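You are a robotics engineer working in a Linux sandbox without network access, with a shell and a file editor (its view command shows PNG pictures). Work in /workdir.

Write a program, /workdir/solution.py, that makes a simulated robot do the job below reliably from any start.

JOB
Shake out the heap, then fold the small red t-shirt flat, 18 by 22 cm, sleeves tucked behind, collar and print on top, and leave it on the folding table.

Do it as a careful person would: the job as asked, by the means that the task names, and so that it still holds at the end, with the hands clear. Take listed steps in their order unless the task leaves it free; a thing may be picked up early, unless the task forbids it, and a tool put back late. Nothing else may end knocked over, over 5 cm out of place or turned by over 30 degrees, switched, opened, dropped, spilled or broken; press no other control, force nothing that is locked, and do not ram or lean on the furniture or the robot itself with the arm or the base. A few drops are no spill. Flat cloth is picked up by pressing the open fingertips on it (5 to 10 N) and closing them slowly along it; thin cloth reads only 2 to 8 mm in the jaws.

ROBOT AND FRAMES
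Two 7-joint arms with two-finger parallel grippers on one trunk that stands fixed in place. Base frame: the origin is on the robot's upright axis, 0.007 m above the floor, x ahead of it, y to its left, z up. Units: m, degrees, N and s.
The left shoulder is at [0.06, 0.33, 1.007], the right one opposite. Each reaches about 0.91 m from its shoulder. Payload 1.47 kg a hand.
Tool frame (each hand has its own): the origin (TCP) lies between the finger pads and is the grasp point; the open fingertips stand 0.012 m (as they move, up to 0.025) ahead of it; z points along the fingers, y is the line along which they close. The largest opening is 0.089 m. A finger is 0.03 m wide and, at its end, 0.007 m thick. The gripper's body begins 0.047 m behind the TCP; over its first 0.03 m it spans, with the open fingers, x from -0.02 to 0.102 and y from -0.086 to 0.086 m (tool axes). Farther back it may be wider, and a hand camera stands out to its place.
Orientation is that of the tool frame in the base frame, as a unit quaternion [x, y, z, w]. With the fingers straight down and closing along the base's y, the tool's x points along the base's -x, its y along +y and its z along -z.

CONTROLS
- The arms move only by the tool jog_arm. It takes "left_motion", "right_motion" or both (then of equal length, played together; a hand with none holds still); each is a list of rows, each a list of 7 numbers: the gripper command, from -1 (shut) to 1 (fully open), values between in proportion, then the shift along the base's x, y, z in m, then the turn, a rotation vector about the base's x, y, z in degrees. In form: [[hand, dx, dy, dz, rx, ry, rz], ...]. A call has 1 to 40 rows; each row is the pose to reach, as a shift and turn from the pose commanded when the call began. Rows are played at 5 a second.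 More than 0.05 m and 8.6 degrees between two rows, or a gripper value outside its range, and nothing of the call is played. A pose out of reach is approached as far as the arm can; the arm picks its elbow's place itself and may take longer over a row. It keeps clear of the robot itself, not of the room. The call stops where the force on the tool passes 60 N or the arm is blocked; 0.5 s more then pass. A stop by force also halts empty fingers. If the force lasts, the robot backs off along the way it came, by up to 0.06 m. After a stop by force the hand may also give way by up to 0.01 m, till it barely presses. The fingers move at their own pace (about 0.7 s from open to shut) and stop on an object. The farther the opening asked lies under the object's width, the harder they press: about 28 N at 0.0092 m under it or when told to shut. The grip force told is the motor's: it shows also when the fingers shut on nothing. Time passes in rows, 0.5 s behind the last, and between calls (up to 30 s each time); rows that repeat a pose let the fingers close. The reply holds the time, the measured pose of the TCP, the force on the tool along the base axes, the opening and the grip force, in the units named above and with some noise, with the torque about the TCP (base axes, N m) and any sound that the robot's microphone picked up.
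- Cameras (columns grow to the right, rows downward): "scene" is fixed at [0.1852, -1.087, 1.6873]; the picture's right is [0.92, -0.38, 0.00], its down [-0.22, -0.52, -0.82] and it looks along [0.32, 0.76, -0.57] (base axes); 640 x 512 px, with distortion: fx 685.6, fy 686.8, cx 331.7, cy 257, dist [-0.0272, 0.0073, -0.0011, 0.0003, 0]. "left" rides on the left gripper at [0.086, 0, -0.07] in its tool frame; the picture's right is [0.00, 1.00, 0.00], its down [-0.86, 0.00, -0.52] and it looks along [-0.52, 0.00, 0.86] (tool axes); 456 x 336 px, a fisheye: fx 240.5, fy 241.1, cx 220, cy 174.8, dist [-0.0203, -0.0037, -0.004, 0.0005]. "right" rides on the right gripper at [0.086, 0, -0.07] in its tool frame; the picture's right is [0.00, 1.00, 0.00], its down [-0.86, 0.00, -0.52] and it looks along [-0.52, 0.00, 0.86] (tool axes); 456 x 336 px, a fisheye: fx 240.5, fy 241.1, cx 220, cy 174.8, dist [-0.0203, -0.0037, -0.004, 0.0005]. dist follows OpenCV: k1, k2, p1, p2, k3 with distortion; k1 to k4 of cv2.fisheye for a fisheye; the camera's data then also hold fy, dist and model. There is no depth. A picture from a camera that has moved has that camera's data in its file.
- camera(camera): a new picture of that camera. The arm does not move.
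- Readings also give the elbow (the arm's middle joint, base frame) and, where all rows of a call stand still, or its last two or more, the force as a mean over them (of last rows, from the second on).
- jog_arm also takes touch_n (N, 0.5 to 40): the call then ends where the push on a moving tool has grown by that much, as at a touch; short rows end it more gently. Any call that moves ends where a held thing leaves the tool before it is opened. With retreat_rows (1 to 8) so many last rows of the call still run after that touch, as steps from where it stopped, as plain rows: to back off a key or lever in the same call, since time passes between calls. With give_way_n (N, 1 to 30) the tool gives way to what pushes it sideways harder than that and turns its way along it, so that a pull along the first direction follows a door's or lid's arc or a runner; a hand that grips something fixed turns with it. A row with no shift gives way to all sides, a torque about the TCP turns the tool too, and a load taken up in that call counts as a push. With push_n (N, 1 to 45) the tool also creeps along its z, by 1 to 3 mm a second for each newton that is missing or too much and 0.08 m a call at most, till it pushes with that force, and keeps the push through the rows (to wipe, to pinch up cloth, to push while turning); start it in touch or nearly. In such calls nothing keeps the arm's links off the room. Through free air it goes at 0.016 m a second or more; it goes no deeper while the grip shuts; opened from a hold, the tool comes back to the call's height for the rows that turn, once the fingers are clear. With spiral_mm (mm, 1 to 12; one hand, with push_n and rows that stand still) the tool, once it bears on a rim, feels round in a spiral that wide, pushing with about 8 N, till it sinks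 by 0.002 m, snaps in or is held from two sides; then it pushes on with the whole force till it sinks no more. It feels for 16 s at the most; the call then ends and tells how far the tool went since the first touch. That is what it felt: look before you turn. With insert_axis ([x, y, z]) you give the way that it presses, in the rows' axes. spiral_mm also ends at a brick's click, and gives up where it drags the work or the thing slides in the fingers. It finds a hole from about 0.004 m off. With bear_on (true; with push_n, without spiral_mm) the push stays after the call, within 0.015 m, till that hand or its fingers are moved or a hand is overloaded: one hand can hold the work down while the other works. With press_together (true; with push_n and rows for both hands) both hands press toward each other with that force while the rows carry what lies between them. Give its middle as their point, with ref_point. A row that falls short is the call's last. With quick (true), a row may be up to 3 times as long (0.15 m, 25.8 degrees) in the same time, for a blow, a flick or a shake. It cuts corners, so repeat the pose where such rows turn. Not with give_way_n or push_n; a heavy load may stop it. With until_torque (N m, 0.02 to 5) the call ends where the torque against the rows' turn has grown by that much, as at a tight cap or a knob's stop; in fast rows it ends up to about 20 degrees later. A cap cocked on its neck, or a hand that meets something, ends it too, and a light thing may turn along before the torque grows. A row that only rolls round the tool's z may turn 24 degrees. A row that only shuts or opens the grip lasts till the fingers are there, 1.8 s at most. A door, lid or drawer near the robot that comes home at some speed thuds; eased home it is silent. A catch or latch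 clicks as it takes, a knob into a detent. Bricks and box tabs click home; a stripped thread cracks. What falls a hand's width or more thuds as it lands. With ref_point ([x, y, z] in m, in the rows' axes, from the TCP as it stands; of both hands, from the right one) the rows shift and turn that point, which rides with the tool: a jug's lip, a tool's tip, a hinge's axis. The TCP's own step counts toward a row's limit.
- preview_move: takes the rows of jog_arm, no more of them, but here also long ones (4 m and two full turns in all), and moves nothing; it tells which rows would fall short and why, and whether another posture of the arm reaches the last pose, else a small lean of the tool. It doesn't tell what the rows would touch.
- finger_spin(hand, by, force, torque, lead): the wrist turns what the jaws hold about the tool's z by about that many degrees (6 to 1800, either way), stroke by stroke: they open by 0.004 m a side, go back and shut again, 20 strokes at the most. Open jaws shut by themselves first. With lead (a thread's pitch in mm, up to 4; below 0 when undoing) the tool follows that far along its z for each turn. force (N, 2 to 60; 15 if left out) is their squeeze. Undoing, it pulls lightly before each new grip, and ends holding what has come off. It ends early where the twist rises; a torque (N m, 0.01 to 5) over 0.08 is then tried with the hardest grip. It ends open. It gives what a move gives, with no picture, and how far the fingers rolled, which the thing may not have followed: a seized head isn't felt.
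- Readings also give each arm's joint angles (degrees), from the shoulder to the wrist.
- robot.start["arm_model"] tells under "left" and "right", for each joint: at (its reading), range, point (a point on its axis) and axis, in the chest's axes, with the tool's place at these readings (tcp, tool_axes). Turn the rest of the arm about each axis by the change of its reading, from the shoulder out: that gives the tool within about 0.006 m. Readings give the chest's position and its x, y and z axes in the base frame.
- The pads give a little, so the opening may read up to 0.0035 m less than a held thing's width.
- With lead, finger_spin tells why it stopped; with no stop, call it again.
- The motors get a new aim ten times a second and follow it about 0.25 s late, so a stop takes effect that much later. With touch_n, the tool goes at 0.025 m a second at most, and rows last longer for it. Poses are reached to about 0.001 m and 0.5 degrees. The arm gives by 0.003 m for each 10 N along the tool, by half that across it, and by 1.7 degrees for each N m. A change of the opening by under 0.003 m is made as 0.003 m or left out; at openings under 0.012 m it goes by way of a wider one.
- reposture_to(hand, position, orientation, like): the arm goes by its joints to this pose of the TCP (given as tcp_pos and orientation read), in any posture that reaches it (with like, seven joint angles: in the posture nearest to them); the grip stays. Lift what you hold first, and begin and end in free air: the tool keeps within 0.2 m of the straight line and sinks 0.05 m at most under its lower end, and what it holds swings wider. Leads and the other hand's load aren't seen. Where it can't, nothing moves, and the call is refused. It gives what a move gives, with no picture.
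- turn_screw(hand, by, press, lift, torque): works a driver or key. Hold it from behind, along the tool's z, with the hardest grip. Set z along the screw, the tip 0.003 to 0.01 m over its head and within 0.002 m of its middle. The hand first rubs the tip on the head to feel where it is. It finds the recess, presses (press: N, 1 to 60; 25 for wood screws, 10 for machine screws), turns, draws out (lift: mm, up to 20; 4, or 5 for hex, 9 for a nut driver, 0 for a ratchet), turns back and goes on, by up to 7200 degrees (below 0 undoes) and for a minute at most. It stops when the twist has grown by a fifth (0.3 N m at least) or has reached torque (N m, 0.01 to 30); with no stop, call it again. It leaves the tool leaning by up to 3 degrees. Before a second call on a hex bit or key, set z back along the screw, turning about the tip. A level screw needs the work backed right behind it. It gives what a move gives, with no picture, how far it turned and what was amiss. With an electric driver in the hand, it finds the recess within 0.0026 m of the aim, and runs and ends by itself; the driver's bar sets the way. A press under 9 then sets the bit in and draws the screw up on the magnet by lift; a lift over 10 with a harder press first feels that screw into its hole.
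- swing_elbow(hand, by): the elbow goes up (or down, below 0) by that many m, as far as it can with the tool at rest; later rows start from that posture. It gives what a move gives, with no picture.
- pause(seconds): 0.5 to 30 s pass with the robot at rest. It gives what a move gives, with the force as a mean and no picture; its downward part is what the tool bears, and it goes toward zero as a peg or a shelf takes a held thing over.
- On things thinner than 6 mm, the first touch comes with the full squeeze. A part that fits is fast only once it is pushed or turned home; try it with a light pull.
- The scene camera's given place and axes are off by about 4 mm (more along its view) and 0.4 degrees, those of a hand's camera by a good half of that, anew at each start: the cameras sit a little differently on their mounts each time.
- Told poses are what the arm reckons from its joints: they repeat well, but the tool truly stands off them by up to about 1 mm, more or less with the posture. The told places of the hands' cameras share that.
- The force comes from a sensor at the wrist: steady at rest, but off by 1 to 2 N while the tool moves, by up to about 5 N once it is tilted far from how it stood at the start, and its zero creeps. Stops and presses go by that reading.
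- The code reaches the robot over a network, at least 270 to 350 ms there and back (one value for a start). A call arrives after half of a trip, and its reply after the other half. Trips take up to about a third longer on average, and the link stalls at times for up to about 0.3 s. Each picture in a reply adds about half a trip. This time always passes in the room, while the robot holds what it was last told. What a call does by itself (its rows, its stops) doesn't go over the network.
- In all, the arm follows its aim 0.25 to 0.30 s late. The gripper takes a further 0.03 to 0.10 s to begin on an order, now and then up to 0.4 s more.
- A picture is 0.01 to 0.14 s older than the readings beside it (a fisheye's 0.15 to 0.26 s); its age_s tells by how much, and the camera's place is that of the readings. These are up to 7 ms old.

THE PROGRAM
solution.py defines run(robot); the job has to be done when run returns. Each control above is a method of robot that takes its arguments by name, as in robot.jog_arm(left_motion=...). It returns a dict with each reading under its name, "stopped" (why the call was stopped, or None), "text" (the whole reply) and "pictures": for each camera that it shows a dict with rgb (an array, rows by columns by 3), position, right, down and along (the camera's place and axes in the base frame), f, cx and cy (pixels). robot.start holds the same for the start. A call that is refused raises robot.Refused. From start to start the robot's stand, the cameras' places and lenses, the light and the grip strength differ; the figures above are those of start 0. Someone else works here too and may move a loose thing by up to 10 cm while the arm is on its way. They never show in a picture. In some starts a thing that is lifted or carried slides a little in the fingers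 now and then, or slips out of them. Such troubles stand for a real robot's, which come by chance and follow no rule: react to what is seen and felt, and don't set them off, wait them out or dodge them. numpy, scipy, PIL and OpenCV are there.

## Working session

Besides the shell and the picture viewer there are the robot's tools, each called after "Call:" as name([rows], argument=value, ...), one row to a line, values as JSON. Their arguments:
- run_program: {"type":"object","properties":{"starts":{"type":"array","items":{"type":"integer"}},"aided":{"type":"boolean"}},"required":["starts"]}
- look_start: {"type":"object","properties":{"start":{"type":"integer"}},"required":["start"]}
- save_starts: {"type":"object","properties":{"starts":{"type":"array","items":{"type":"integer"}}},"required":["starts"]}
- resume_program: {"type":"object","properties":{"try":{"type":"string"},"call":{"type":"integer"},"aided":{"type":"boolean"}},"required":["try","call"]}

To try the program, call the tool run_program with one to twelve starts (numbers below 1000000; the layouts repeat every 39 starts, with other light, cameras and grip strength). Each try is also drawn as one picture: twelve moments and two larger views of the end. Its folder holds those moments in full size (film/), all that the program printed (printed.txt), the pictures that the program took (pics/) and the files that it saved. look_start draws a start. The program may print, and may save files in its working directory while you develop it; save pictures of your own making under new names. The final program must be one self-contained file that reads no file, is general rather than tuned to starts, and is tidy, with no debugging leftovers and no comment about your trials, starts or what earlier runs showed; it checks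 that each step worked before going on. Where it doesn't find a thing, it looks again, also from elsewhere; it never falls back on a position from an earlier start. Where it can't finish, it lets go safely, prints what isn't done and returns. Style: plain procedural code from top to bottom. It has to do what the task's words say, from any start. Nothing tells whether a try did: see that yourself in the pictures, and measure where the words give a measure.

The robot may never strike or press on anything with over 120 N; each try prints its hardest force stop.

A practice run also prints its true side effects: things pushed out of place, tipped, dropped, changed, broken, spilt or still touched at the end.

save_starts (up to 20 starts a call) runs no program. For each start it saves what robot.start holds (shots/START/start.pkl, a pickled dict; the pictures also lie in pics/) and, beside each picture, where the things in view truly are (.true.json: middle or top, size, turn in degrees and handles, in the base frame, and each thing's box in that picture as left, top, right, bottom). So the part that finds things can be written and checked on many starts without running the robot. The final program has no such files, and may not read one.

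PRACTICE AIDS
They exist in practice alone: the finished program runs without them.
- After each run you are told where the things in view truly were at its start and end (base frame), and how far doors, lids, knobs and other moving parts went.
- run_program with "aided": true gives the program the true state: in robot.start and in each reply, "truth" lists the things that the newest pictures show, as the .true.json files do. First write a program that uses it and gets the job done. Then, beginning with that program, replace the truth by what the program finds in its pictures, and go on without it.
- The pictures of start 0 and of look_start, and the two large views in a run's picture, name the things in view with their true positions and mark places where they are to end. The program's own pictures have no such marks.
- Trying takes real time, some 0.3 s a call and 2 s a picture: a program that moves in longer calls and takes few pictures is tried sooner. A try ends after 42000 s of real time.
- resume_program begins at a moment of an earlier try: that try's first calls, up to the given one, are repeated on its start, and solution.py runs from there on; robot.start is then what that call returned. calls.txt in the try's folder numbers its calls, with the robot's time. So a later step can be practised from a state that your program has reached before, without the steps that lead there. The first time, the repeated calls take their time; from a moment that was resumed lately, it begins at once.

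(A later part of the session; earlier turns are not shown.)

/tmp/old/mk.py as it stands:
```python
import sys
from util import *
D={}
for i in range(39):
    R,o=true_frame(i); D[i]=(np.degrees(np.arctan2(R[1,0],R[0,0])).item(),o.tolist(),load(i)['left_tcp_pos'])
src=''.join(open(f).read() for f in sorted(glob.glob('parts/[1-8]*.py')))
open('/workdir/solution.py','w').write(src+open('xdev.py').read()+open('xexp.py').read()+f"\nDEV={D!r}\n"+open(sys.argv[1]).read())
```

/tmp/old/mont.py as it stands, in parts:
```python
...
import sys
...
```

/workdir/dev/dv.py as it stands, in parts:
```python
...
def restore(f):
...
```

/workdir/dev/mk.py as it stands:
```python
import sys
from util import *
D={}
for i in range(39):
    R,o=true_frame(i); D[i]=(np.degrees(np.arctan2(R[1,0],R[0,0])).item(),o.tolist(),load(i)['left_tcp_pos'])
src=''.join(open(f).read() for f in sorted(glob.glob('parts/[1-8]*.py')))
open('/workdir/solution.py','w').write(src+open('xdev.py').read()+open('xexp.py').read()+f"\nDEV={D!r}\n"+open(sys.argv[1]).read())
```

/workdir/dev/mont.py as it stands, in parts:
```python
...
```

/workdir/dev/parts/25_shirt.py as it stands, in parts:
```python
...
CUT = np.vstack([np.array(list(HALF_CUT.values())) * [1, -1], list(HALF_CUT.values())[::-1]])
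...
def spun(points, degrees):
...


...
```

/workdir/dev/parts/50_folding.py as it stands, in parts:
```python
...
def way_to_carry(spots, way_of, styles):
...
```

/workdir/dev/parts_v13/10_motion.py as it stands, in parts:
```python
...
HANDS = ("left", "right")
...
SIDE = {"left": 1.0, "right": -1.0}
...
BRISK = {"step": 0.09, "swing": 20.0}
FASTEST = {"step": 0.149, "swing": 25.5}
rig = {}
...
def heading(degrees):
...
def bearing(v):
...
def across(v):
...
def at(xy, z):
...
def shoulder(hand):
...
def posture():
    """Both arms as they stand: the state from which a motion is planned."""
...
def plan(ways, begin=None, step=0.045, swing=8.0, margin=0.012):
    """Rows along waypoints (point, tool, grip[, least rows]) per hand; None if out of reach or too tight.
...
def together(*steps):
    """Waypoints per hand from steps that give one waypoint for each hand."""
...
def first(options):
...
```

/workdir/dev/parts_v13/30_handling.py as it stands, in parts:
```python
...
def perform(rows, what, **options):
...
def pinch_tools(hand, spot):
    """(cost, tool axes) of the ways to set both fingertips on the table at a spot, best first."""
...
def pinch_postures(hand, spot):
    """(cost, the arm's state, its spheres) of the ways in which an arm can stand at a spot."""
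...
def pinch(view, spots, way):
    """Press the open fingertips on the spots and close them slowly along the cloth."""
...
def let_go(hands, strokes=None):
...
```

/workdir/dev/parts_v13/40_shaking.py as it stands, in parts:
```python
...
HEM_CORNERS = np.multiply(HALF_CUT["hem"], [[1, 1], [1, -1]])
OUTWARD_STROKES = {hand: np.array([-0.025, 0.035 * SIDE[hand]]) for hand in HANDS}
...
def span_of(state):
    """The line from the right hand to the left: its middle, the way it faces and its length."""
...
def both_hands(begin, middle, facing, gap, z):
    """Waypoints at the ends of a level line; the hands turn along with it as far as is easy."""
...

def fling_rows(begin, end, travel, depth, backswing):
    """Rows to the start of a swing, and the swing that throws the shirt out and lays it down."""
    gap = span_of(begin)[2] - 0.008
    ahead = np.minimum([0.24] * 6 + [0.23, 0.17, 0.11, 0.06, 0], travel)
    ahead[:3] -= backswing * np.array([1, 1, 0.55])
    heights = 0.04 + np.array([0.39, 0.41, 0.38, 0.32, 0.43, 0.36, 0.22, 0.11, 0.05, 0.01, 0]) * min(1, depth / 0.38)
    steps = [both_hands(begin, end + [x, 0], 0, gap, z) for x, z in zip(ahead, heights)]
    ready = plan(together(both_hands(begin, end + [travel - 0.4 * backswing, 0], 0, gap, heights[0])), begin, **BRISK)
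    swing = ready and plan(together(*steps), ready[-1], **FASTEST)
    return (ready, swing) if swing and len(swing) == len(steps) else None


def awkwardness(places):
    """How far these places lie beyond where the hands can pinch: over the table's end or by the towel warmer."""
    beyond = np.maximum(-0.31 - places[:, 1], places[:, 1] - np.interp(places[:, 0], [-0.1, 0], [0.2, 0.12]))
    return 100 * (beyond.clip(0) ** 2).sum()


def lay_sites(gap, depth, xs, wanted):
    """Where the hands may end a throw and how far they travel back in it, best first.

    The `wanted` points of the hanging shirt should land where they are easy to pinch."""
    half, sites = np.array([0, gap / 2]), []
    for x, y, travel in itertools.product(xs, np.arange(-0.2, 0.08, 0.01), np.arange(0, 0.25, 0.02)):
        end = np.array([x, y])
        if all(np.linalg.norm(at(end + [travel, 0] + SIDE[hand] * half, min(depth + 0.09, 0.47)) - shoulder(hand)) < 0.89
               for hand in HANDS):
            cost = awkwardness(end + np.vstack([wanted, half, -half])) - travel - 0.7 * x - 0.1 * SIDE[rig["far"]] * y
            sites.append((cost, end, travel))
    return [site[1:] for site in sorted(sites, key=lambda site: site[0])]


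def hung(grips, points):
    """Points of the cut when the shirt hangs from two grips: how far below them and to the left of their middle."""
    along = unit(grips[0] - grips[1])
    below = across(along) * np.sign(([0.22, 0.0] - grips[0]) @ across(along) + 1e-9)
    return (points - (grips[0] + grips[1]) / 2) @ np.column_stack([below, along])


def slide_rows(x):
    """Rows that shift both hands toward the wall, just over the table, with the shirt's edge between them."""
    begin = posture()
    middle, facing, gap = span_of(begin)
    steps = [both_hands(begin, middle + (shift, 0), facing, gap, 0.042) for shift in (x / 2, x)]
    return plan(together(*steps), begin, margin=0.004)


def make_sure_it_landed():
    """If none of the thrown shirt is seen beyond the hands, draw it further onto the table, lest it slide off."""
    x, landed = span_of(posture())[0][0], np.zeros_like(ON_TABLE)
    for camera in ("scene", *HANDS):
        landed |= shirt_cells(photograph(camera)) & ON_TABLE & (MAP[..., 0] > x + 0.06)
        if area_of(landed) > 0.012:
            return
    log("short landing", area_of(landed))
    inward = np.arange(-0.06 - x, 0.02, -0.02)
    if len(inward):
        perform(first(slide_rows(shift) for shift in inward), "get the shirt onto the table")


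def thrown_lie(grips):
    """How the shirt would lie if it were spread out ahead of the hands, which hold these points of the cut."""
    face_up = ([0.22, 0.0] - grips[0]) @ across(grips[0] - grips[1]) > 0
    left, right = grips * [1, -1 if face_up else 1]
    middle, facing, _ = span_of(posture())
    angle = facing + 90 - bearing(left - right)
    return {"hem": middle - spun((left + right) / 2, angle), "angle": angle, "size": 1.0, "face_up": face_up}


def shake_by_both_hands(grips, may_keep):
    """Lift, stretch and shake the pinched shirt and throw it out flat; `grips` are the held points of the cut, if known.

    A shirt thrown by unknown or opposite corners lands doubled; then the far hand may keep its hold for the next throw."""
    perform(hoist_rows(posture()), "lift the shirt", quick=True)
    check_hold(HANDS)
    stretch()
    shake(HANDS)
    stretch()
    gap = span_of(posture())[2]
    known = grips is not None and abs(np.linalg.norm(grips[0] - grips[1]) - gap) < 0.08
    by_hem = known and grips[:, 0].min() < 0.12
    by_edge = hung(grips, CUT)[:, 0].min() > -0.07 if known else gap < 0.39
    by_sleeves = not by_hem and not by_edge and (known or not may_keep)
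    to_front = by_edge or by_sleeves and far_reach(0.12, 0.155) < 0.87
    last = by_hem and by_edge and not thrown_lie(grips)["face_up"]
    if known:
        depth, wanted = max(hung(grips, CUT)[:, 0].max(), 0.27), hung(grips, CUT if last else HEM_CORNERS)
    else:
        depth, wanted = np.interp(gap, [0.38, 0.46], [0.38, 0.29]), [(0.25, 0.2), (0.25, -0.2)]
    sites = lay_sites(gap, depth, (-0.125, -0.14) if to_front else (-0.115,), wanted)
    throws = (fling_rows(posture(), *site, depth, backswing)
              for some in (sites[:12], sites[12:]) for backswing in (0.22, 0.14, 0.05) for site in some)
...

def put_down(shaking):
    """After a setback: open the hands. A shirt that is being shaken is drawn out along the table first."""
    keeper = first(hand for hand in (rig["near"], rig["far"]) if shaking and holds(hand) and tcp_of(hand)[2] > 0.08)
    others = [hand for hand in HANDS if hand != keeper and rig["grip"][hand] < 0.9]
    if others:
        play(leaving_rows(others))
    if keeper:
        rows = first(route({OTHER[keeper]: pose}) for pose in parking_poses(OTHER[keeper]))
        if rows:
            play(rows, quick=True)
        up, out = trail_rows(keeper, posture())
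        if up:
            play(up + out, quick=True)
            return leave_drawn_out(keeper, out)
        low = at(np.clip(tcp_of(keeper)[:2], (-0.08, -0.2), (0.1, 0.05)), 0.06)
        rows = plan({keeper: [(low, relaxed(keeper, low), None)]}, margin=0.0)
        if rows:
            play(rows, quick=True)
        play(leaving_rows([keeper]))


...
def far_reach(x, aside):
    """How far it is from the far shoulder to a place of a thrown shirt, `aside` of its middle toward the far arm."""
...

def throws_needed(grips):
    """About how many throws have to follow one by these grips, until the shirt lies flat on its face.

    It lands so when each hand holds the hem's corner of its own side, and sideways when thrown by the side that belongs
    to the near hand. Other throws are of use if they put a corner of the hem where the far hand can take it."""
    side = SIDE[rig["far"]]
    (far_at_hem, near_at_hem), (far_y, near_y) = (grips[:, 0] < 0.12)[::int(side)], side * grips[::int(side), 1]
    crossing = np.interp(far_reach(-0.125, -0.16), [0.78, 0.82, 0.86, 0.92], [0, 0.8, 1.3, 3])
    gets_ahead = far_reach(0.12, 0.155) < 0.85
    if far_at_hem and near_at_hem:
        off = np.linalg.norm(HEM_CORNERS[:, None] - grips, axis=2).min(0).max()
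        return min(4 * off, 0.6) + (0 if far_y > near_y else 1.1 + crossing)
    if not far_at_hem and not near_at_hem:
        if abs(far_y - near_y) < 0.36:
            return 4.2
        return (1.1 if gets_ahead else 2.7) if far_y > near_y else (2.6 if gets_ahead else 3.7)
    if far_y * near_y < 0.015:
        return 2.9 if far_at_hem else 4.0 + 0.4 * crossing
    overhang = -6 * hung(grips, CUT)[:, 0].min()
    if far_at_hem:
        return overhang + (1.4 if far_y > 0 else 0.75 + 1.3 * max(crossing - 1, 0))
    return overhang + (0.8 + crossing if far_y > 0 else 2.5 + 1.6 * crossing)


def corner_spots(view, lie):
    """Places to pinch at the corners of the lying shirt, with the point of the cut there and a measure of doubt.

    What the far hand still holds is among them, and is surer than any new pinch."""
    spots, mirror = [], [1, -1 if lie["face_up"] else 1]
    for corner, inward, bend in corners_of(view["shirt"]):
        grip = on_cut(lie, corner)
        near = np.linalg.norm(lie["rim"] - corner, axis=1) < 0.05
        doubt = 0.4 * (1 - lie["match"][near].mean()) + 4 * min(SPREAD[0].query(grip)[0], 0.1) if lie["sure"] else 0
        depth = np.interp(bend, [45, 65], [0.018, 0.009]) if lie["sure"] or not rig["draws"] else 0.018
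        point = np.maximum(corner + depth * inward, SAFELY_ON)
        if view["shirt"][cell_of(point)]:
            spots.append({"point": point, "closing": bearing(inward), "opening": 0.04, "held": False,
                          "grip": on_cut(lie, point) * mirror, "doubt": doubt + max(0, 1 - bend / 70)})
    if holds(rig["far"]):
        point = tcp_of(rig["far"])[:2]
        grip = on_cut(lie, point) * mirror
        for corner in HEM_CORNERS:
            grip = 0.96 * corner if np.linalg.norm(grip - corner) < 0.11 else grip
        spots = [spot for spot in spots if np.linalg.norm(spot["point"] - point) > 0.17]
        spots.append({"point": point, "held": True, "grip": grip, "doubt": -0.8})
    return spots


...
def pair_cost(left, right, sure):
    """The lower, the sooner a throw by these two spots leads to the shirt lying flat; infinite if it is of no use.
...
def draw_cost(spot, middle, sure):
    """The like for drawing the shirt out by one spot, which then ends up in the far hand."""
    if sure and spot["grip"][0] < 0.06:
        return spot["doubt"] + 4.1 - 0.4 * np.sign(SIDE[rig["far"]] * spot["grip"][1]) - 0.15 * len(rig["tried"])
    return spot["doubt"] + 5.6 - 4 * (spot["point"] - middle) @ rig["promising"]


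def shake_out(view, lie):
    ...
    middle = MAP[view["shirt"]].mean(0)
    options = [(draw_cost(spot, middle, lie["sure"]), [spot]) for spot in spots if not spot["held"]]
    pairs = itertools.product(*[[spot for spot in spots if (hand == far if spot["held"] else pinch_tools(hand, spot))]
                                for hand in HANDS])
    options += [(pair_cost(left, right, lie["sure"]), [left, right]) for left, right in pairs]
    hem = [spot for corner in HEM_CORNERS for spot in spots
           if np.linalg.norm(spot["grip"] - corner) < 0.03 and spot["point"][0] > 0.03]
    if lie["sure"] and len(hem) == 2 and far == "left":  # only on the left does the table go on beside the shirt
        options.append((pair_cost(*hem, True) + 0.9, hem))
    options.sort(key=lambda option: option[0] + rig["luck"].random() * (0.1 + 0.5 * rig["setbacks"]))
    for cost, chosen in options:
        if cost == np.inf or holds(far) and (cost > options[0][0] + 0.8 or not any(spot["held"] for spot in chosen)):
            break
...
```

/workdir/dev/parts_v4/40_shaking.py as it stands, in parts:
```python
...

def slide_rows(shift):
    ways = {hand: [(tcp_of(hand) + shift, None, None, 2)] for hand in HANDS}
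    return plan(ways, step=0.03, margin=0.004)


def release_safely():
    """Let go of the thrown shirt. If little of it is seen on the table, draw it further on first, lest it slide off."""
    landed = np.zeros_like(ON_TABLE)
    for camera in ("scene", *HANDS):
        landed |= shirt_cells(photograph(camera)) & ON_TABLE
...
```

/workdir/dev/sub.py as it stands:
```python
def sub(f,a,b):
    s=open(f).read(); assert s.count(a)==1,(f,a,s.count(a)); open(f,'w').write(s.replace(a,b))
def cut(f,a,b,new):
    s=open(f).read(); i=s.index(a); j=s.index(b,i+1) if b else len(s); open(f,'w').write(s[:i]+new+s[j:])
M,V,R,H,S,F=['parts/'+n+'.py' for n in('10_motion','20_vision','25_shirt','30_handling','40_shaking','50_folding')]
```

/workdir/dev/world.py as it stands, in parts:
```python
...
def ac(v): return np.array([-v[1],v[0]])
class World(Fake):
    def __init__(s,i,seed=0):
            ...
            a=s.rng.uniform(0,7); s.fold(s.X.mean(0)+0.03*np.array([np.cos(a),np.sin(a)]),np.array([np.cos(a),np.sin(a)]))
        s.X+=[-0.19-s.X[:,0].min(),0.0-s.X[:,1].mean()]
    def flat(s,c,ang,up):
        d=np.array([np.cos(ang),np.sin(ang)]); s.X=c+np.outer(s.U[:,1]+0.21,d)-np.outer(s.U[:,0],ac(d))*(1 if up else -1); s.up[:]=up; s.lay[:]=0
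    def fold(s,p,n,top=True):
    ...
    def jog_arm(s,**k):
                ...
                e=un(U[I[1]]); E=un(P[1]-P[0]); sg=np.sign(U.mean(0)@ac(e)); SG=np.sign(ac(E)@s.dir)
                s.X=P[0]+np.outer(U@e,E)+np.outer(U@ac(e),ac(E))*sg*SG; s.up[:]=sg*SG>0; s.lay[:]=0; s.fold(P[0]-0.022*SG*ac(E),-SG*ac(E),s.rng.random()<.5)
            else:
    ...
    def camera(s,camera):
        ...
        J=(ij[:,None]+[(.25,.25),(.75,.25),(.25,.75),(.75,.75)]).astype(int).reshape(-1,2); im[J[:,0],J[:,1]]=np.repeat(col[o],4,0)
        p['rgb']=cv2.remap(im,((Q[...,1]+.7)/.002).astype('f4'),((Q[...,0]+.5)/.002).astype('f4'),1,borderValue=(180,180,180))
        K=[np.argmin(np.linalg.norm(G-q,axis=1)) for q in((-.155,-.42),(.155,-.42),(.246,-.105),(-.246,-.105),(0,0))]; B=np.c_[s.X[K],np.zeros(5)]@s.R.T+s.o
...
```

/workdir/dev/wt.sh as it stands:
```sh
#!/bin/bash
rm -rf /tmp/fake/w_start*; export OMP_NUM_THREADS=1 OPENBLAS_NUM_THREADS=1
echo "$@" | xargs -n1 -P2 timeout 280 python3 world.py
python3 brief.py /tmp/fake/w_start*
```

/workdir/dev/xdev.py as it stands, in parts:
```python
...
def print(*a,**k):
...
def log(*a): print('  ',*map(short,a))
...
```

```bash
cd /workdir/dev; cat > ed.py <<'E'
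from sub import *
cut(S,'def fling_rows','def awkwardness','''def fling_rows(begin, site, depth, backswing):
    """Rows to the start of a swing, the swing that throws the shirt out and lays it down, and the way that it flies.

    The site tells where the hands end, how they face, that way, and how far they travel against it in coming down."""
    (end, facing, way, travel), gap = site, span_of(begin)[2] - 0.008
    ahead = np.minimum([0.24] * 6 + [0.23, 0.17, 0.11, 0.06, 0], travel)
    ahead[:3] -= backswing * np.array([1, 1, 0.55])
    heights = 0.04 + np.array([0.39, 0.41, 0.38, 0.32, 0.43, 0.36, 0.22, 0.11, 0.05, 0.01, 0]) * min(1, depth / 0.38)
    steps = [both_hands(begin, end + x * way, facing, gap, z) for x, z in zip(ahead, heights)]
    outset = both_hands(begin, end + (travel - 0.4 * backswing) * way, facing, gap, heights[0])
    ready = plan(together(outset), begin, **BRISK)
    swing = ready and plan(together(*steps), ready[-1], **FASTEST)
    return (ready, swing, way) if swing and len(swing) == len(steps) else None


''')
cut(S,'def lay_sites','def hung','''def forward_sites(gap, depth, xs, wanted):
    """Sites for a throw toward the wall, best first. The `wanted` points should land where they are easy to pinch."""
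    half, sites = np.array([0, gap / 2]), []
    for x, y, travel in itertools.product(xs, np.arange(-0.2, 0.08, 0.01), np.arange(0, 0.25, 0.02)):
        end, top = np.array([x, y]), min(depth + 0.09, 0.47)
        if all(np.linalg.norm(at(end + [travel, 0] + SIDE[hand] * half, top) - shoulder(hand)) < 0.89 for hand in HANDS):
            cost = awkwardness(end + np.vstack([wanted, half, -half])) - travel - 0.7 * x - 0.1 * SIDE[rig["far"]] * y
            sites.append((cost, end, 0, heading(0), travel))
    return [site[1:] for site in sorted(sites, key=lambda site: site[0])]


def sideways_sites():
    """Sites for a throw by the hem along the table, toward the near arm; first those that leave the least hanging over."""
    side, sites = SIDE[rig["far"]], []
    for slant, x, y, travel in itertools.product(range(0, 21, 5), (0.02, 0, -0.02), (0.19, 0.16, 0.22), (0.24, 0.2)):
        facing, cost = side * (90 - slant), 0.0045 * slant - x - travel + 0.3 * abs(y - 0.19)
        sites.append((cost, np.array([x, side * y - 0.07]), facing, -heading(facing), travel))
    return [site[1:] for site in sorted(sites, key=lambda site: site[0])]


''')
cut(S,'def slide_rows','def make_sure','''def slide_rows(shift):
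    """Rows that shift both hands just over the table, with the shirt's edge between them."""
    begin = posture()
    middle, facing, gap = span_of(begin)
    steps = [both_hands(begin, middle + share * shift, facing, gap, 0.042) for share in (0.5, 1)]
    return plan(together(*steps), begin, margin=0.004)


''')
sub(S,'first(slide_rows(shift) for shift in inward)','first(slide_rows(shift * heading(0)) for shift in inward)')
cut(S,'def thrown_lie','def shake_by_both','''def thrown_lie(grips, way):
    """How the shirt would lie if it were spread out this way from the hands, which hold these points of the cut."""
    middle, facing, _ = span_of(posture())
    face_up = ([0.22, 0.0] - grips[0]) @ across(grips[0] - grips[1]) * (way @ heading(facing)) > 0
    left, right = grips * [1, -1 if face_up else 1]
    angle = facing + 90 - bearing(left - right)
    return {"hem": middle - spun((left + right) / 2, angle), "angle": angle, "size": 1.0, "face_up": face_up}


''')
cut(S,'    to_front = by_edge or by_sleeves','def put_down','''    to_front = by_edge or by_sleeves and gets_ahead()
    last = by_hem and by_edge and not thrown_lie(grips, heading(0))["face_up"]
    if known:
        depth, wanted = max(hung(grips, CUT)[:, 0].max(), 0.27), hung(grips, CUT if last else HEM_CORNERS)
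    else:
        depth, wanted = np.interp(gap, [0.38, 0.46], [0.38, 0.29]), [(0.25, 0.2), (0.25, -0.2)]
    sites = forward_sites(gap, depth, (-0.125, -0.14) if to_front else (-0.115,), wanted)
    throws = [(site, backswing) for some in (sites[:12], sites[12:]) for backswing in (0.22, 0.14, 0.05) for site in some]
    if by_hem and by_edge and grips[:, 0].max() < 0.12 and not last and not gets_ahead():
        throws = [(site, 0.22) for site in sideways_sites()] + throws  # thrown behind the hands, it lands on its face
    ready, swing, way = first(fling_rows(posture(), site, depth, backswing) for site, backswing in throws) or [None] * 3
    perform(ready, "carry the shirt", quick=True)
    perform(swing, "lay the shirt out", quick=True)
    log("laid", gap, known, last, span_of(swing[3])[0] - span_of(swing[-1])[0], span_of(swing[-1])[:2])
    rows = to_front and slide_rows(-0.03 * way)
    if rows:
        perform(rows, "draw the shirt smooth")
    if way[0] > 0.5:
        make_sure_it_landed()
    rig.update(draws=0, smoothed=[], promising=np.array([-0.3, SIDE[rig["far"]]] if last else [1.0, 0.0]),
               thrown=thrown_lie(grips, way) if known and by_edge else None)
    strokes = {hand: OUTWARD_STROKES[hand] @ [way, heading(span_of(posture())[1] + 90)] for hand in HANDS}
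    let_go([rig["near"]] if may_keep and (not known or by_hem and gap > 0.46) else HANDS, strokes)


''')
cut(S,'def throws_needed','def corner_spots','''def gets_ahead():
    """Whether the far hand reaches well beyond the table's front, so that a throw toward the wall can be a long one."""
    return far_reach(0.12, 0.155) < 0.86


def throws_needed(grips):
    """About how many throws have to follow one by these grips, until the shirt lies flat on its face.

    It lands so when each hand holds the hem's corner of its own side, when thrown sideways by the other corners, or when
    thrown by the near hand's side. Other throws are of use if they put a corner of the hem where the far hand gets it."""
    side = SIDE[rig["far"]]
    (far_at_hem, near_at_hem), (far_y, near_y) = (grips[:, 0] < 0.12)[::int(side)], side * grips[::int(side), 1]
    crossing = np.interp(far_reach(-0.125, -0.16), [0.78, 0.82, 0.86, 0.92], [0, 0.8, 1.3, 3])
    own, other = (0, 1.1 + crossing) if gets_ahead() else (0.6 + 0.5 * crossing, 0)
    if far_at_hem and near_at_hem:
        off = np.linalg.norm(HEM_CORNERS[:, None] - grips, axis=2).min(0).max()
        return min(4 * off, 0.6) + (own if far_y > near_y else other)
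    if not far_at_hem and not near_at_hem:
        if abs(far_y - near_y) < 0.36:
            return 4.2
        return (1.1 if gets_ahead() else 2.7) + min(own if far_y > near_y else other, 1.5 if gets_ahead() else 0.4)
    if far_y * near_y < 0.015:
        return 2.9 if far_at_hem else 4.0 + 0.4 * crossing
    overhang = -6 * hung(grips, CUT)[:, 0].min()
    if far_at_hem:
        return overhang + (1.4 + own if far_y > 0 else 0.75)
    return overhang + crossing + (0.8 if far_y > 0 else 1.3 + other)


''')
sub(S,'''        return spot["doubt"] + 4.1 - 0.4 * np.sign(SIDE[rig["far"]] * spot["grip"][1]) - 0.15 * len(rig["tried"])
''','''        suits = (SIDE[rig["far"]] * spot["grip"][1] > 0) == gets_ahead()
        return spot["doubt"] + (3.7 if suits else 4.5) - 0.15 * len(rig["tried"])
''')
sub(S,'''        options.append((pair_cost(*hem, True) + 0.9, hem))
''','''        hem = min(hem, hem[::-1], key=lambda pair: pair_cost(*pair, True))
        options.append((pair_cost(*hem, True) + 0.9, hem))
''')
E
python3 ed.py; cat ew.py; python3 mk.py ew.py; time ./wt.sh 3 7 2 5 20 0
```

```text
CAP1,CAP2,WALL=250,450,6000
def variant(): pass
_flaw=flaw_of
def flaw_of(*a):
    photograph('scene'); f=_flaw(*a); print('done' if not f else 'Not',f); return f
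0 223s |.18 1s |.18 1s |.43 ?? |.74 HlTl* |.92 HlHrs |.92 Fr |.72 Fr |.46 . . SW |.46 S.010 |.24 |.24 rect 0.171 0.210 0.944 87.040 0.013 -0.007 done None The shirt is shaken out and folded, and lies on the table wi
2 227s |.14 1s |.23 1s |.4 -?? |.71 |.71 PASS HrHls |.57 |.57 |.69 |.69 HrTr |.88 Fr |.7 Fr |.48 . . SW |.48 . S.010 |.25 |.25 rect 0.180 0.206 0.947 84.200 0.011 -0.010 done None The shirt is shaken out and folded, and lies on the table wi
3 258s |.16 1s |.21 1s |.39 1s |.4 ?? |.65 |.65 HlHr |.86 HrHl |.86 TUGs- |.86 TUGh- |.86 Fl |.7 Fl |.43 . . SW |.43 S.010 |.23 |.23 rect 0.173 0.211 0.887 79.760 0.023 -0.012 Not the fold is lopsided !<the fold is lopsided (arms [-0.048, 0.124, 0.179])> |.23 CAP
5 173s |.16 1s |.46 ?? |.79 HlHr* |.94 Fl |.73 Fl |.49 . . SW |.49 S.010 |.25 |.25 rect 0.180 0.215 0.939 89.000 0.007 -0.002 done None The shirt is shaken out and folded, and lies on the table wi
7 254s |.21 1s |.37 -?? |.66 NlTr* |.9 PASS HrHls |.58 |.58 !<lost track of the hem (right room [-0.052, 0.171, > |.58 |.58 1s |.44 ?? |.65 HrTr* |.92 Fr |.74 Fr |.48 . . . SW |.47 . . . . . S.233 |.33 |.33 rect 35.520 Not the print does not lie open on top !<the print does not lie open on top (right room [-0> |.33 CAP
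20 240s |.22 1s |.35 ?? |.57 NlCl* |.85 nopass 1s |.43 ??s |.62 HrTr* |.88 Fr |.72 Fr |.48 . . . SW |.48 S.010 |.25 |.25 rect 0.181 0.211 0.941 85.120 0.014 -0.004 done None The shirt is shaken out and folded, and lies on the table wi
real	1m9.017s
user	2m10.397s
sys	0m2.229s
```

```bash
cd /workdir/dev; grep -A60 "laid" /tmp/fake/w_start3/log.txt | tail -75 | grep -vE "shift|stroke" | cut -c1-200 | head -60; python3 tops.py 6 320 /tmp/fake/w_start3
```

```text
110s/13 stretch l[-0.11, 0.095, 0.43]w3.0 r[-0.11, -0.215, 0.43]w3.0
   laid 0.311 True True [0.08, 0.0] ([-0.14, -0.1] 0.000)
118s/14 let_go l[-0.195, 0.086, 0.162]w28.0 r[-0.195, -0.286, 0.162]w28.0
== s016 120s 0.86 -0.845
  reposture left [-21.8, 3.1, 29.5, 57.2, -17.2, 110.4, 52.1] [-21. -31.  -0. 126.  -0.  85.   0.] 120.0
    -> [-21.0, -30.6, -0.3, 125.8, -0.1, 84.8, 0.2] 120.0 None
   lie 1.816 True up 0.017 [-0.172, -0.089] 0.966 area 0.131
   pair 0.085 [-0.163, 0.053] [-0.163, -0.231] [[0.01, -0.147], [0.009, 0.147]] 
127s/15 pinch l[-0.159, 0.049, 0.045]w3.0 r[-0.165, -0.233, 0.045]w3.0
130s/15 stretch l[-0.11, 0.091, 0.43]w3.0 r[-0.11, -0.211, 0.43]w3.0
133s/15 stretch l[-0.11, 0.094, 0.43]w3.0 r[-0.11, -0.214, 0.43]w3.0
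   laid 0.309 True False [-0.0, 0.24] ([0.0, -0.26] -90.000)
141s/15 let_go l[0.185, -0.315, 0.162]w28.0 r[-0.185, -0.315, 0.162]w28.0
== s019 143s 0.86 -0.845
  reposture right [5.4, -31.9, 14.1, 125.7, 7.4, 85.4, -8.0] [ 24. -31.   0. 126.   0.  85.  -0.] 143.4
    -> [24.5, -30.6, 0.3, 125.8, 0.2, 84.8, -0.2] 143.4 None
   lie 1.548 True down 88.855 [0.012, -0.297] 0.967 area 0.131
   carry {left:([0.239, 0.001] None None)} ((0.800 0) (0.800 1)) True
150s/16 pinch l[0.241, 0.001, 0.042]w3.0
154s/16 let_go l[0.233, 0.063, 0.136]w28.0
   smooth (sleeve -1) [0.025, 0.021]
== s021 156s 0.86 -0.845
  reposture left [31.9, 3.1, -28.7, 57.5, -13.2, 109.6, 49.8] [-21. -31.  -0. 126.  -0.  85.   0.] 156.3
    -> [-21.0, -30.6, -0.3, 125.8, -0.1, 84.8, 0.2] 156.3 None
   lie 1.628 True down 88.776 [0.035, -0.274] 0.967 area 0.131
   carry {left:([0.173, -0.267] None None)} ((0.800 0) (0.800 1)) True
163s/17 pinch l[0.175, -0.269, 0.045]w3.0
167s/17 let_go l[0.198, -0.339, 0.16]w28.0
   smooth (hem -1) [0.012, -0.036]
== s023 169s 0.86 -0.845
   lie 1.643 True down 88.826 [0.045, -0.307] 0.967 area 0.131
   marks 1 2 2 1 2 2 1 27 1 2 1 1 1 1 1 28
   edges (0.190 -0.188) ([0.26, -0.005] [-0.261, 0.005] [0.146, -0.003] [-0.144, 0.003])
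   tracked 0.991 {hem:[0.045, -0.307] angle:88.790 size:0.967}
   edges (0.190 -0.188) ([0.26, -0.005] [-0.26, 0.005] [0.146, -0.003] [-0.144, 0.003])
   carry {left:([0.275, -0.009] [-0.26, 0.005] 0.005)} (45 25) True
176s/19 pinch l[0.277, -0.009, 0.045]w3.0
182s/19 let_go l[-0.004, -0.003, 0.171]w28.0
== s025 184s 0.7 -0.845
   tracked 0.715 {hem:[0.043, -0.308] angle:88.699 size:0.970}
   edges (0.190 -0.105) ([0.302, -0.007] [0.195, -0.004])
   carry {left:([-0.174, -0.001] [0.302, -0.007] 0.005)} (45 25) True
191s/19 pinch l[-0.162, 0.007, 0.045]w3.0
197s/19 let_go l[0.131, 0.027, 0.152]w28.0
== s027 199s 0.43 -0.845
   tracked 0.612 {hem:[0.043, -0.309] angle:88.662 size:0.974}
   edges (0.058 -0.105) ()
   strip 0.176 0.405 {hem:[0.066, -0.323] size:1.000 angle:88.594}
   carry {left:([0.144, 0.063] [-0.009, -0.358] 0.010) right:([0.006, 0.083] [-0.01, -0.391] 0.010)} (45 25) (left room [0.184, -0.001, 0.172])
   carry {left:([0.144, 0.063] [-0.009, -0.358] 0.010) right:([0.006, 0.083] [-0.01, -0.391] 0.010)} (8 None -8) (left room [0.184, -0.001, 0.172])
   goal {hem:[-0.017, -0.259] angle:100.000 size:1.000}
   goal {hem:[-0.017, -0.289] angle:100.000 size:1.000}
   goal {hem:[-0.017, -0.229] angle:100.000 size:1.000}
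   carry {left:([0.001, -0.078] None None)} ((0.800 1) (0.800 0)) True
206s/22 pinch l[0.001, -0.078, 0.042]w3.0
211s/22 let_go l[-0.155, -0.007, 0.156]w28.0
== s029 213s 0.43 -0.845
   tracked 0.988 {hem:[-0.055, -0.264] angle:88.662 size:1.001}
   edges (0.081 -0.082) ()
   strip 0.178 0.406 {hem:[-0.054, -0.263] size:1.000 angle:88.668}
```

View /workdir/pics/a.png

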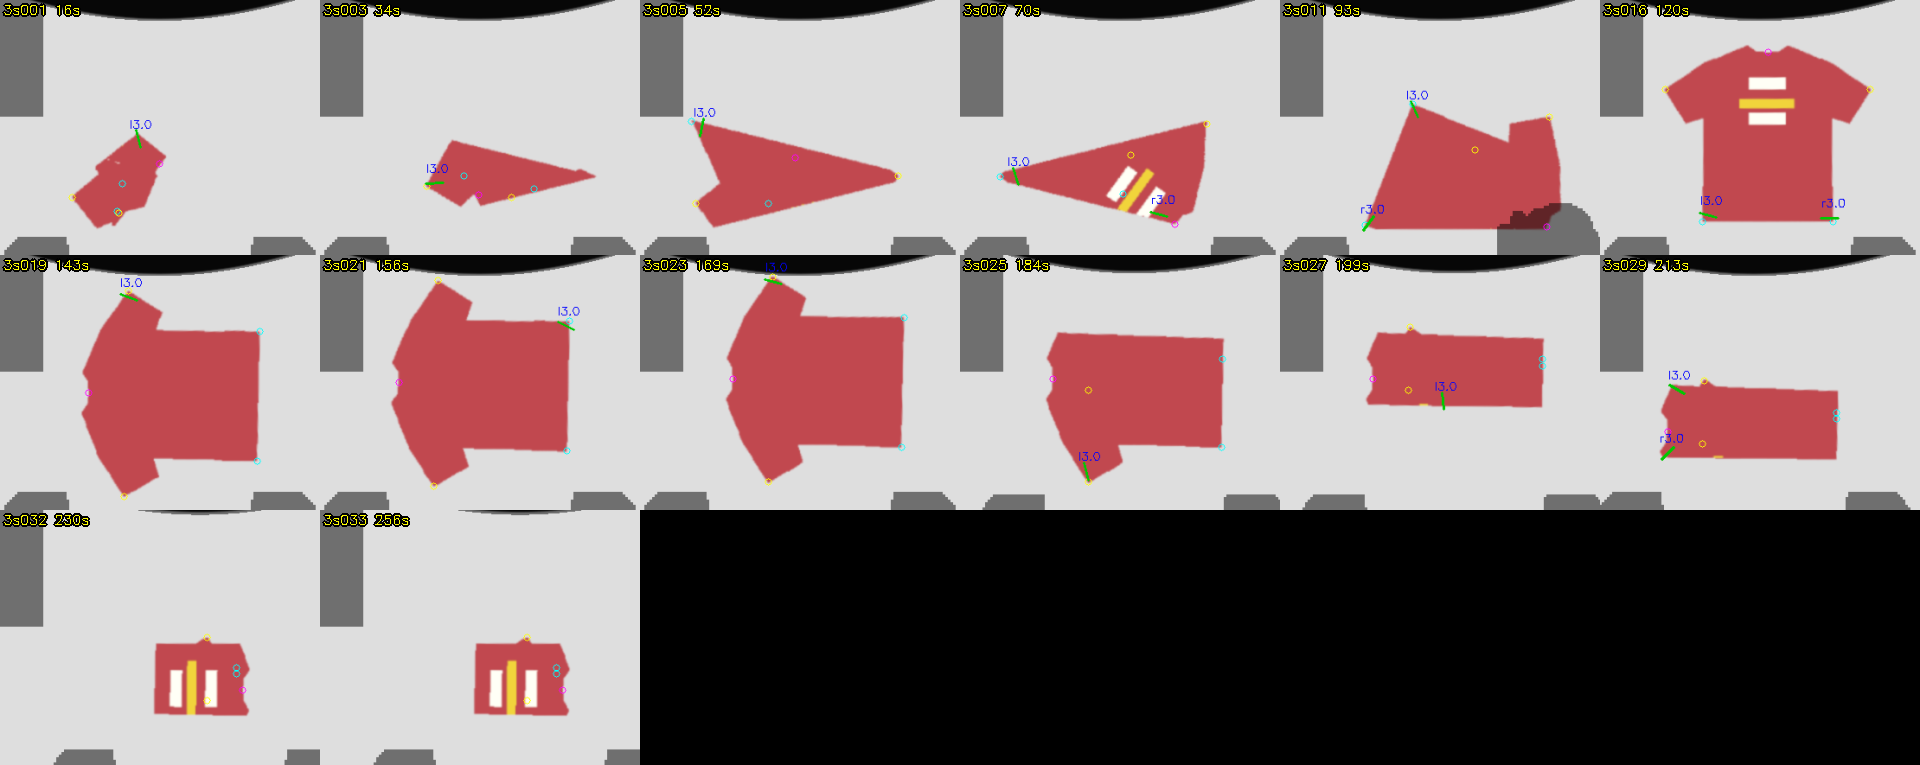

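```bash
cd /workdir/dev; cat > ed.py <<'E'
from sub import *
sub(S,'(0.19, 0.16, 0.22), (0.24, 0.2)):','(0.17, 0.19, 0.21), (0.24, 0.2)):')
sub(S,'0.0045 * slant - x - travel + 0.3 * abs(y - 0.19)','0.0045 * slant - x + 0.3 * y - travel')
sub('world.py',"""        s.X+=[-0.19-s.X[:,0].min(),0.0-s.X[:,1].mean()]
""","""        s.X+=[-0.19-s.X[:,0].min(),0.0-s.X[:,1].mean()]
        if os.environ.get('FLAT'): x,y,a,u=eval(os.environ['FLAT']); s.flat(np.array([x,y]),np.radians(a),u)
""")
sub('world.py',"s.fold(P[0]-0.022*SG*ac(E),","s.fold(P[0]-0.03*SG*ac(E),")
sub('world.py',"""        p['rgb']=cv2.remap(""","""        im[:int((0.5-0.2)/.002)]=180
        p['rgb']=cv2.remap(""")
E
python3 ed.py; python3 mk.py ew.py; FLAT="0.07,-0.05,0,1" ./wt.sh 7 20 29 2 11 17 3 6; grep -h -A1 laid /tmp/fake/w_start*/log.txt | cut -c1-120
```

```text
2 138s |.88 HrHl |.87 TUGs1 |.88 Fr |.72 Fr |.46 . . SW |.46 . S.010 |.24 |.24 rect 0.175 0.209 0.938 83.040 0.018 -0.011 done None The shirt is shaken out and folded, and lies on the table wi
3 254s |.86 HrHl |.85 TUGs- |.86 TUGh- |.86 Fl |.7 Fl |.42 . . . . . . . . SW |.42 S.010 |.22 |.22 rect 0.177 0.213 0.850 79.560 0.025 -0.010 Not the fold is lopsided !<the fold is lopsided (arms [-0.052, 0.125, 0.179])> |.22 1s |.34 ?? |.61 |.61 -HlHr |.86 HrHls |.85 CAP
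6 116s |.91 HrHl |.9 Fl |.67 Fl |.5 S.010 |.26 |.26 rect 0.187 0.212 0.939 86.960 0.017 -0.007 done None The shirt is shaken out and folded, and lies on the table wi
7 330s |.92 HrHl |.86 Fr |.66 . Fr |.49 . . SW |.49 . . . S.190 |.31 |.31 rect 58.480 Not the print does not lie open on top !<the print does not lie open on top (right room [-0> |.31 1s |.41 ?? |.76 HlTr* |.77 HlNr |.67 HlHr* |.92 Fr |.72 Fr |.47 . . . . SW |.47 . . . S.190 |.3 |.3 rect 0.175 0.254 0.961 62.800 0.007 0.088 Not the fold is off size, 17 by 25 cm !<the fold is off size, 17 by 25 cm (right room [-0.> |.3 CAP
11 323s |.87 HrHl |.85 TUGs1 |.87 TUGh1 |.87 Fr |.7 Fr |.43 . . SW |.43 S.010 |.23 |.23 rect 0.172 0.213 0.894 79.600 0.020 -0.011 Not the fold is lopsided !<the fold is lopsided (right room [0.02, 0.158, 0.0> |.23 1s |.34 ?? |.62 |.62 -HrHl |.8 TUGs1 |.83 TUGh1 |.84 Fr |.65 Fr |.45 . S.010 |.24 |.24 rect 0.174 0.206 0.938 83.400 0.012 -0.010 done None The shirt is shaken out and folded, and lies on the table wi
17 124s |.95 HrHl |.93 Fr |.73 Fr |.51 . . SW |.51 S.010 |.26 |.26 rect 0.184 0.212 0.956 89.720 0.003 -0.004 done None The shirt is shaken out and folded, and lies on the table wi
20 271s |.88 HrHls |.83 HrHl |.8 TUGs1 |.83 TUGh1 |.85 -HrHl |.75 TUGs1 |.79 . HrHl !<nw carry the shirt (right reach [-0.14, -0.352, 0.> |.4 1s |.28 -?? |.77 NlCr* |.81 nopass 1s |.42 ??s |.65 CAP
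29 325s |.86 HrHls |.8 TUGs1 |.82 TUGh1 |.84 HrHl |.79 TUGs1 |.82 TUGh1 |.84 -HrHl |.86 --HrCl |.72 HrTr |.86 TUGs1 |.86 TUGh1 |.86 Fr |.7 Fr |.45 . . . SW |.45 . . . . . . . . . . SW |.45 . S.010 |.24 |.24 rect 0.171 0.211 0.943 82.920 0.014 -0.005 done None The shirt is shaken out and folded, and lies on the table wi
   laid 0.310 True False [-0.0, -0.24] ([0.0, 0.1] 90.000)
   stroke 0.043 0.043
--
   laid 0.432 False False [0.08, 0.0] ([-0.115, -0.09] 0.000)
   stroke 0.043
--
   laid 0.308 True False [-0.0, -0.24] ([0.0, 0.1] 90.000)
   stroke 0.043 0.023
--
   laid 0.321 True False [-0.0, -0.24] ([0.0, 0.1] 90.000)
   stroke 0.043 0.043
--
   laid 0.310 True False [-0.0, -0.24] ([0.0, 0.1] 90.000)
   stroke 0.043 0.039
--
   laid 0.311 True False [-0.062, -0.232] ([0.0, 0.1] 75.000)
   stroke 0.043 0.018
--
   laid 0.313 True False [-0.042, -0.236] ([-0.02, 0.14] 80.000)
   stroke 0.043 0.038
--
   laid 0.314 True False [-0.068, -0.188] ([-0.02, 0.12] 70.000)
   stroke 0.043 0.047
--
   laid 0.414 False False [0.1, 0.0] ([-0.115, -0.08] 0.000)
   stroke 0.043
--
   laid 0.321 True False [0.1, 0.0] ([-0.115, 0.04] 0.000)
   stroke 0.043 0.043
--
   laid 0.463 False False [0.12, 0.0] ([-0.115, -0.08] 0.000)
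   stroke 0.043
--
   laid 0.308 True False [-0.062, -0.232] ([0.0, 0.12] 75.000)
   stroke 0.043 0.043
--
   laid 0.311 True False [-0.082, -0.226] ([0.02, 0.14] 70.000)
   stroke 0.043 0.018
--
   laid 0.311 True False [0.12, 0.0] ([-0.14, 0.04] 0.000)
   stroke 0.043 0.043
--
   laid 0.423 True False [0.12, 0.0] ([-0.115, -0.02] 0.000)
   stroke 0.043 0.043
--
   laid 0.331 True True [0.08, 0.0] ([-0.14, -0.11] 0.000)
   stroke 0.043 0.043
--
   laid 0.310 True False [-0.0, 0.24] ([-0.02, -0.24] -90.000)
   stroke 0.043 0.043
--
   laid 0.434 False False [0.08, 0.0] ([-0.115, -0.08] 0.000)
   stroke 0.043
--
   laid 0.305 True True [0.08, 0.0] ([-0.125, -0.05] 0.000)
   stroke 0.043 0.043
--
   laid 0.303 True False [-0.0, 0.24] ([0.0, -0.24] -90.000)
   stroke 0.043 0.043
--
   laid 0.314 True False [-0.0, 0.24] ([0.0, -0.24] -90.000)
   stroke 0.043 0.043
--
   laid 0.322 True False [-0.042, -0.236] ([0.0, 0.1] 80.000)
   stroke 0.043 0.043
--
   laid 0.469 False False [0.12, 0.0] ([-0.115, -0.08] 0.000)
   stroke 0.043
--
   laid 0.483 True False [0.12, 0.0] ([-0.115, -0.05] 0.000)
   stroke 0.043 0.043
--
   laid 0.463 True False [0.14, 0.0] ([-0.115, -0.06] 0.000)
   stroke 0.043
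--
   laid 0.321 True True [0.08, 0.0] ([-0.125, -0.08] 0.000)
   stroke 0.043 0.043
```

```bash
cd /workdir/dev; for n in 20 29; do grep -E "==|lie|marks|smooth|laid|HIND|pair" /tmp/fake/w_start$n/log.txt | cut -c1-150 | head -32; echo; done; grep -E "==|strip|carry|goal|HIND" /tmp/fake/w_start3/log.txt | cut -c1-190 | sed -n 9,34p
```

```text
== s001 14s 0.88 -0.857
   lie 1.804 True up 0.009 [-0.132, -0.05] 0.975 area 0.133
   pair 0.098 [-0.124, 0.092] [-0.123, -0.193] [[0.009, -0.146], [0.009, 0.146]] 
   laid 0.311 True False [-0.062, -0.232] ([0.0, 0.1] 75.000)
== s004 48s 0.83 -0.857
   lie 1.339 True down -104.708 [0.017, 0.134] 0.979 area 0.126
   pair 0.400 [-0.124, 0.163] [0.152, 0.091] [[0.008, -0.146], [0.008, 0.145]] 
   laid 0.313 True False [-0.042, -0.236] ([-0.02, 0.14] 80.000)
== s007 71s 0.8 -0.857
   lie 1.242 True down -100.089 [-0.026, 0.144] 0.979 area 0.122
   smooth (sleeve 1) [0.031, -0.02]
== s009 84s 0.83 -0.857
   lie 1.339 True down -100.111 [0.005, 0.12] 0.979 area 0.127
   smooth (hem 1) [0.018, 0.034]
== s011 97s 0.85 -0.857
   lie 1.428 True down -100.092 [0.026, 0.151] 0.979 area 0.130
   marks 2 1 2 1 1 1 2 28 1 1 0 1 1 2 2 4
   pair 1.409 [-0.116, 0.168] [-0.181, -0.056] [[0.009, -0.146], [0.246, -0.171]] 
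   pair 1.529 [-0.116, 0.168] [0.165, 0.119] [[0.009, -0.146], [0.007, 0.145]] 
   laid 0.314 True False [-0.068, -0.188] ([-0.02, 0.12] 70.000)
== s014 124s 0.75 -0.857
   lie 1.173 True down -110.244 [-0.014, 0.154] 0.980 area 0.114
   smooth (sleeve 1) [0.026, -0.028]
== s016 137s 0.79 -0.857
   lie 1.267 True down -110.494 [0.014, 0.122] 0.980 area 0.121
   pair 2.782 [-0.121, 0.165] [0.143, 0.066] [[0.007, -0.145], [0.008, 0.144]] 
   HINDERED found no safe way to carry the shirt (right reach [-0.14, -0.352, 0.15])
== s019 159s 0.4 -0.857
   lie 0.226 False down -113.122 [0.003, 0.19] 1.005 area 0.059
== s021 177s 0.28 -0.857
   lie 0.326 False up -166.104 [-0.039, -0.004] 1.001 area 0.042
   pair -1.556 [-0.1, 0.211] [-0.181, -0.169] None 

== s001 15s 0.86 -0.843
   lie 1.763 True up -0.005 [-0.128, -0.05] 0.966 area 0.131
   pair 0.111 [-0.12, 0.089] [-0.119, -0.191] [[0.009, -0.145], [0.009, 0.146]] 
   laid 0.308 True False [-0.062, -0.232] ([0.0, 0.12] 75.000)
== s004 46s 0.8 -0.843
   lie 1.303 True down -104.693 [0.009, 0.124] 0.967 area 0.121
   smooth (sleeve 1) [0.019, -0.026]
== s006 60s 0.82 -0.843
   lie 1.374 True down -104.701 [0.028, 0.093] 0.966 area 0.124
   smooth (hem 1) [0.022, 0.037]
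== s008 73s 0.84 -0.843
   lie 1.461 True down -104.731 [0.052, 0.126] 0.966 area 0.127
   marks 1 2 1 2 1 2 2 27 1 1 1 1 2 1 2 11
   pair 0.390 [-0.087, 0.153] [0.187, 0.081] [[0.01, -0.147], [0.01, 0.146]] 
   laid 0.311 True False [-0.082, -0.226] ([0.02, 0.14] 70.000)
== s011 97s 0.79 -0.843
   lie 1.290 True down -110.139 [0.025, 0.175] 0.967 area 0.120
   smooth (sleeve 1) [0.028, -0.032]
== s013 110s 0.82 -0.843
   lie 1.408 True down -110.166 [0.053, 0.14] 0.966 area 0.125
   smooth (hem 1) [0.026, 0.036]
== s015 123s 0.84 -0.843
   lie 1.500 True down -110.112 [0.079, 0.173] 0.966 area 0.128
   marks 2 1 1 2 1 1 1 28 2 1 1 1 2 2 1 13
   pair 1.245 [-0.057, 0.213] [-0.18, 0.012] [[0.009, -0.146], [0.249, -0.194]] 
   pair 1.499 [-0.057, 0.213] [0.209, 0.116] [[0.009, -0.146], [0.009, 0.147]] 
   laid 0.311 True False [0.12, 0.0] ([-0.14, 0.04] 0.000)
== s019 146s 0.86 -0.843
   lie 1.596 True up 0.023 [-0.174, 0.047] 0.966 area 0.124
   pair 2.592 [-0.165, -0.095] [-0.166, 0.187] [[0.01, 0.147], [0.009, -0.145]] 
   pair 2.792 [-0.166, 0.187] [-0.165, -0.095] [[0.009, -0.145], [0.01, 0.147]] 
   pair 2.961 [-0.166, 0.187] [0.062, -0.139] [[0.009, -0.145], [0.245, 0.193]] 

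   carry {left:([-0.181, 0.022] [0.283, -0.008] 0.005)} (45 25) True
== s012 96s 0.42 -0.845
   strip 0.180 0.407 {hem:[0.048, -0.302] size:1.000 angle:88.219}
   carry {left:([0.127, 0.084] [-0.011, -0.358] 0.010) right:([-0.01, 0.106] [-0.012, -0.393] 0.010)} (45 25) (left room [0.165, 0.018, 0.17])
   carry {left:([0.127, 0.084] [-0.011, -0.358] 0.010) right:([-0.01, 0.106] [-0.012, -0.393] 0.010)} (8 None -8) (left room [0.165, 0.018, 0.17])
   goal {hem:[-0.017, -0.259] angle:100.000 size:1.000}
   carry {left:([-0.01, 0.106] None None) right:([-0.015, -0.274] None None)} ((0.800 1) (0.800 0) (0.400 1) (0.200 0)) (right reach [-0.025, -0.27, 0.037])
   carry {left:([0.127, 0.084] None None) right:([-0.015, -0.274] None None)} ((0.800 1) (0.800 0) (0.400 1) (0.200 0)) (right reach [-0.026, -0.27, 0.041])
   goal {hem:[-0.017, -0.289] angle:100.000 size:1.000}
   carry {left:([-0.01, 0.106] None None) right:([-0.015, -0.274] None None)} ((0.800 1) (0.800 0) (0.400 1) (0.200 0)) (right reach [-0.025, -0.274, 0.037])
   carry {left:([0.127, 0.084] None None) right:([-0.015, -0.274] None None)} ((0.800 1) (0.800 0) (0.400 1) (0.200 0)) (right reach [-0.026, -0.27, 0.041])
   goal {hem:[-0.017, -0.229] angle:100.000 size:1.000}
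   carry {left:([-0.01, 0.106] None None) right:([-0.015, -0.274] None None)} ((0.800 1) (0.800 0) (0.400 1) (0.200 0)) (right reach [-0.025, -0.266, 0.037])
   carry {left:([0.127, 0.084] None None) right:([-0.015, -0.274] None None)} ((0.800 1) (0.800 0) (0.400 1) (0.200 0)) (right reach [-0.025, -0.266, 0.037])
   carry {left:([-0.013, -0.067] None None)} ((0.800 1) (0.800 0)) True
== s014 108s 0.42 -0.845
   strip 0.178 0.406 {hem:[-0.058, -0.265] size:1.000 angle:88.103}
   carry {left:([0.021, 0.122] [-0.012, -0.36] 0.010) right:([-0.114, 0.143] [-0.013, -0.394] 0.010)} (45 25) True
== s017 125s 0.22 -0.845
== s018 152s 0.22 -0.845
   HINDERED the fold is lopsided (arms [-0.052, 0.125, 0.179])
== s020 154s 0.22 -0.845
== s022 172s 0.34 -0.845
== s026 193s 0.61 -0.845
== s027 197s 0.61 -0.845
== s031 221s 0.86 -0.845
```

```bash
cd /workdir/dev; cat > t113.py <<'E'
"""near hand close to its shoulder"""
from dv import *
def setup(d):
    f=sorted(glob.glob(d+'/s*_top_*'))[3]; restore(f)
    rig["near"], rig["far"] = sorted(HANDS, key=lambda hand: np.linalg.norm(shoulder(hand)[:2] - [0, -0.05])); rig.update(setbacks=0,luck=np.random.default_rng(0))
if __name__=='__main__':
  for n in sys.argv[1:]:
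    setup(f'../runs/031_start{n}'); h=rig['near']; s=shoulder(h); print(n,s.round(3),rig[h]['range'].round(0).tolist() if n==sys.argv[1] else '')
    for r in(0.17,0.19,0.21,0.23,0.25,0.27):
        o=[]
        for a in(-30,0,30):
            p=s[:2]+r*heading(a); sp={'point':p,'closing':0,'opening':0.035,'travel':np.array([0.18,0]),'apex':0.05,'rise':0.005,'sway':0}
            P=pinch_postures(h,sp); w=way_to_carry({h:sp},fold_way,(25,None,-25))
            o.append(f"{len(pinch_tools(h,sp)):3d} {len(P):3d} {'OK' if w else rig.get('why',[0,0])[1] if P else '-'}".ljust(16)+(str(P[0][1]['joints'].round().astype(int)) if P and not a else ''))
        print('  ',r,*o)
E
python3 t113.py 185 224
```

```text
185 [-0.368 -0.093  0.163] [[-175.0, 175.0], [-116.0, 118.0], [-175.0, 175.0], [-3.0, 181.0], [-175.0, 175.0], [-95.0, 178.0], [-175.0, 175.0]]
   0.17  56  11 reach     56  11 reach   [-50 -23  -7 156   8  81  15]  56  11 reach   
   0.19  60  17 reach     60  17 reach   [-49 -19  -6 152   9  80  15]  60  17 reach   
   0.21  85  22 reach     85  22 reach   [-45 -29  -2 157   3  71  10]  85  22 reach   
   0.23  87  34 reach     87  34 reach   [-47 -26  -3 155   7  69  20]  87  34 [-0.17624268  0.07548416  0.22953245]
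   0.25  93  40 reach     93  40 reach   [-47 -21  -3 152   7  68  20]  93  40 reach   
   0.27 105  48 OK       105  48 OK      [-46 -17  -3 148   8  67  20] 105  48 [-0.1270516   0.03713308  0.105     ]
224 [-0.359 -0.1    0.164] 
   0.17  56  11 reach     56  11 reach   [-51 -23  -7 156   8  81  15]  56  11 reach   
   0.19  60  17 reach     60  17 reach   [-50 -19  -6 152   9  80  15]  60  17 reach   
   0.21  85  22 reach     85  22 reach   [-46 -29  -2 157   3  71  10]  85  22 reach   
   0.23  87  34 reach     87  34 reach   [-48 -26  -3 155   7  69  20]  87  34 [-0.14459679  0.0017102   0.1920617 ]
   0.25  91  40 reach     91  40 reach   [-48 -21  -3 152   7  68  20]  91  40 reach   
   0.27 105  48 OK       105  48 OK      [-47 -17  -3 148   8  67  20] 105  48 reach   
```

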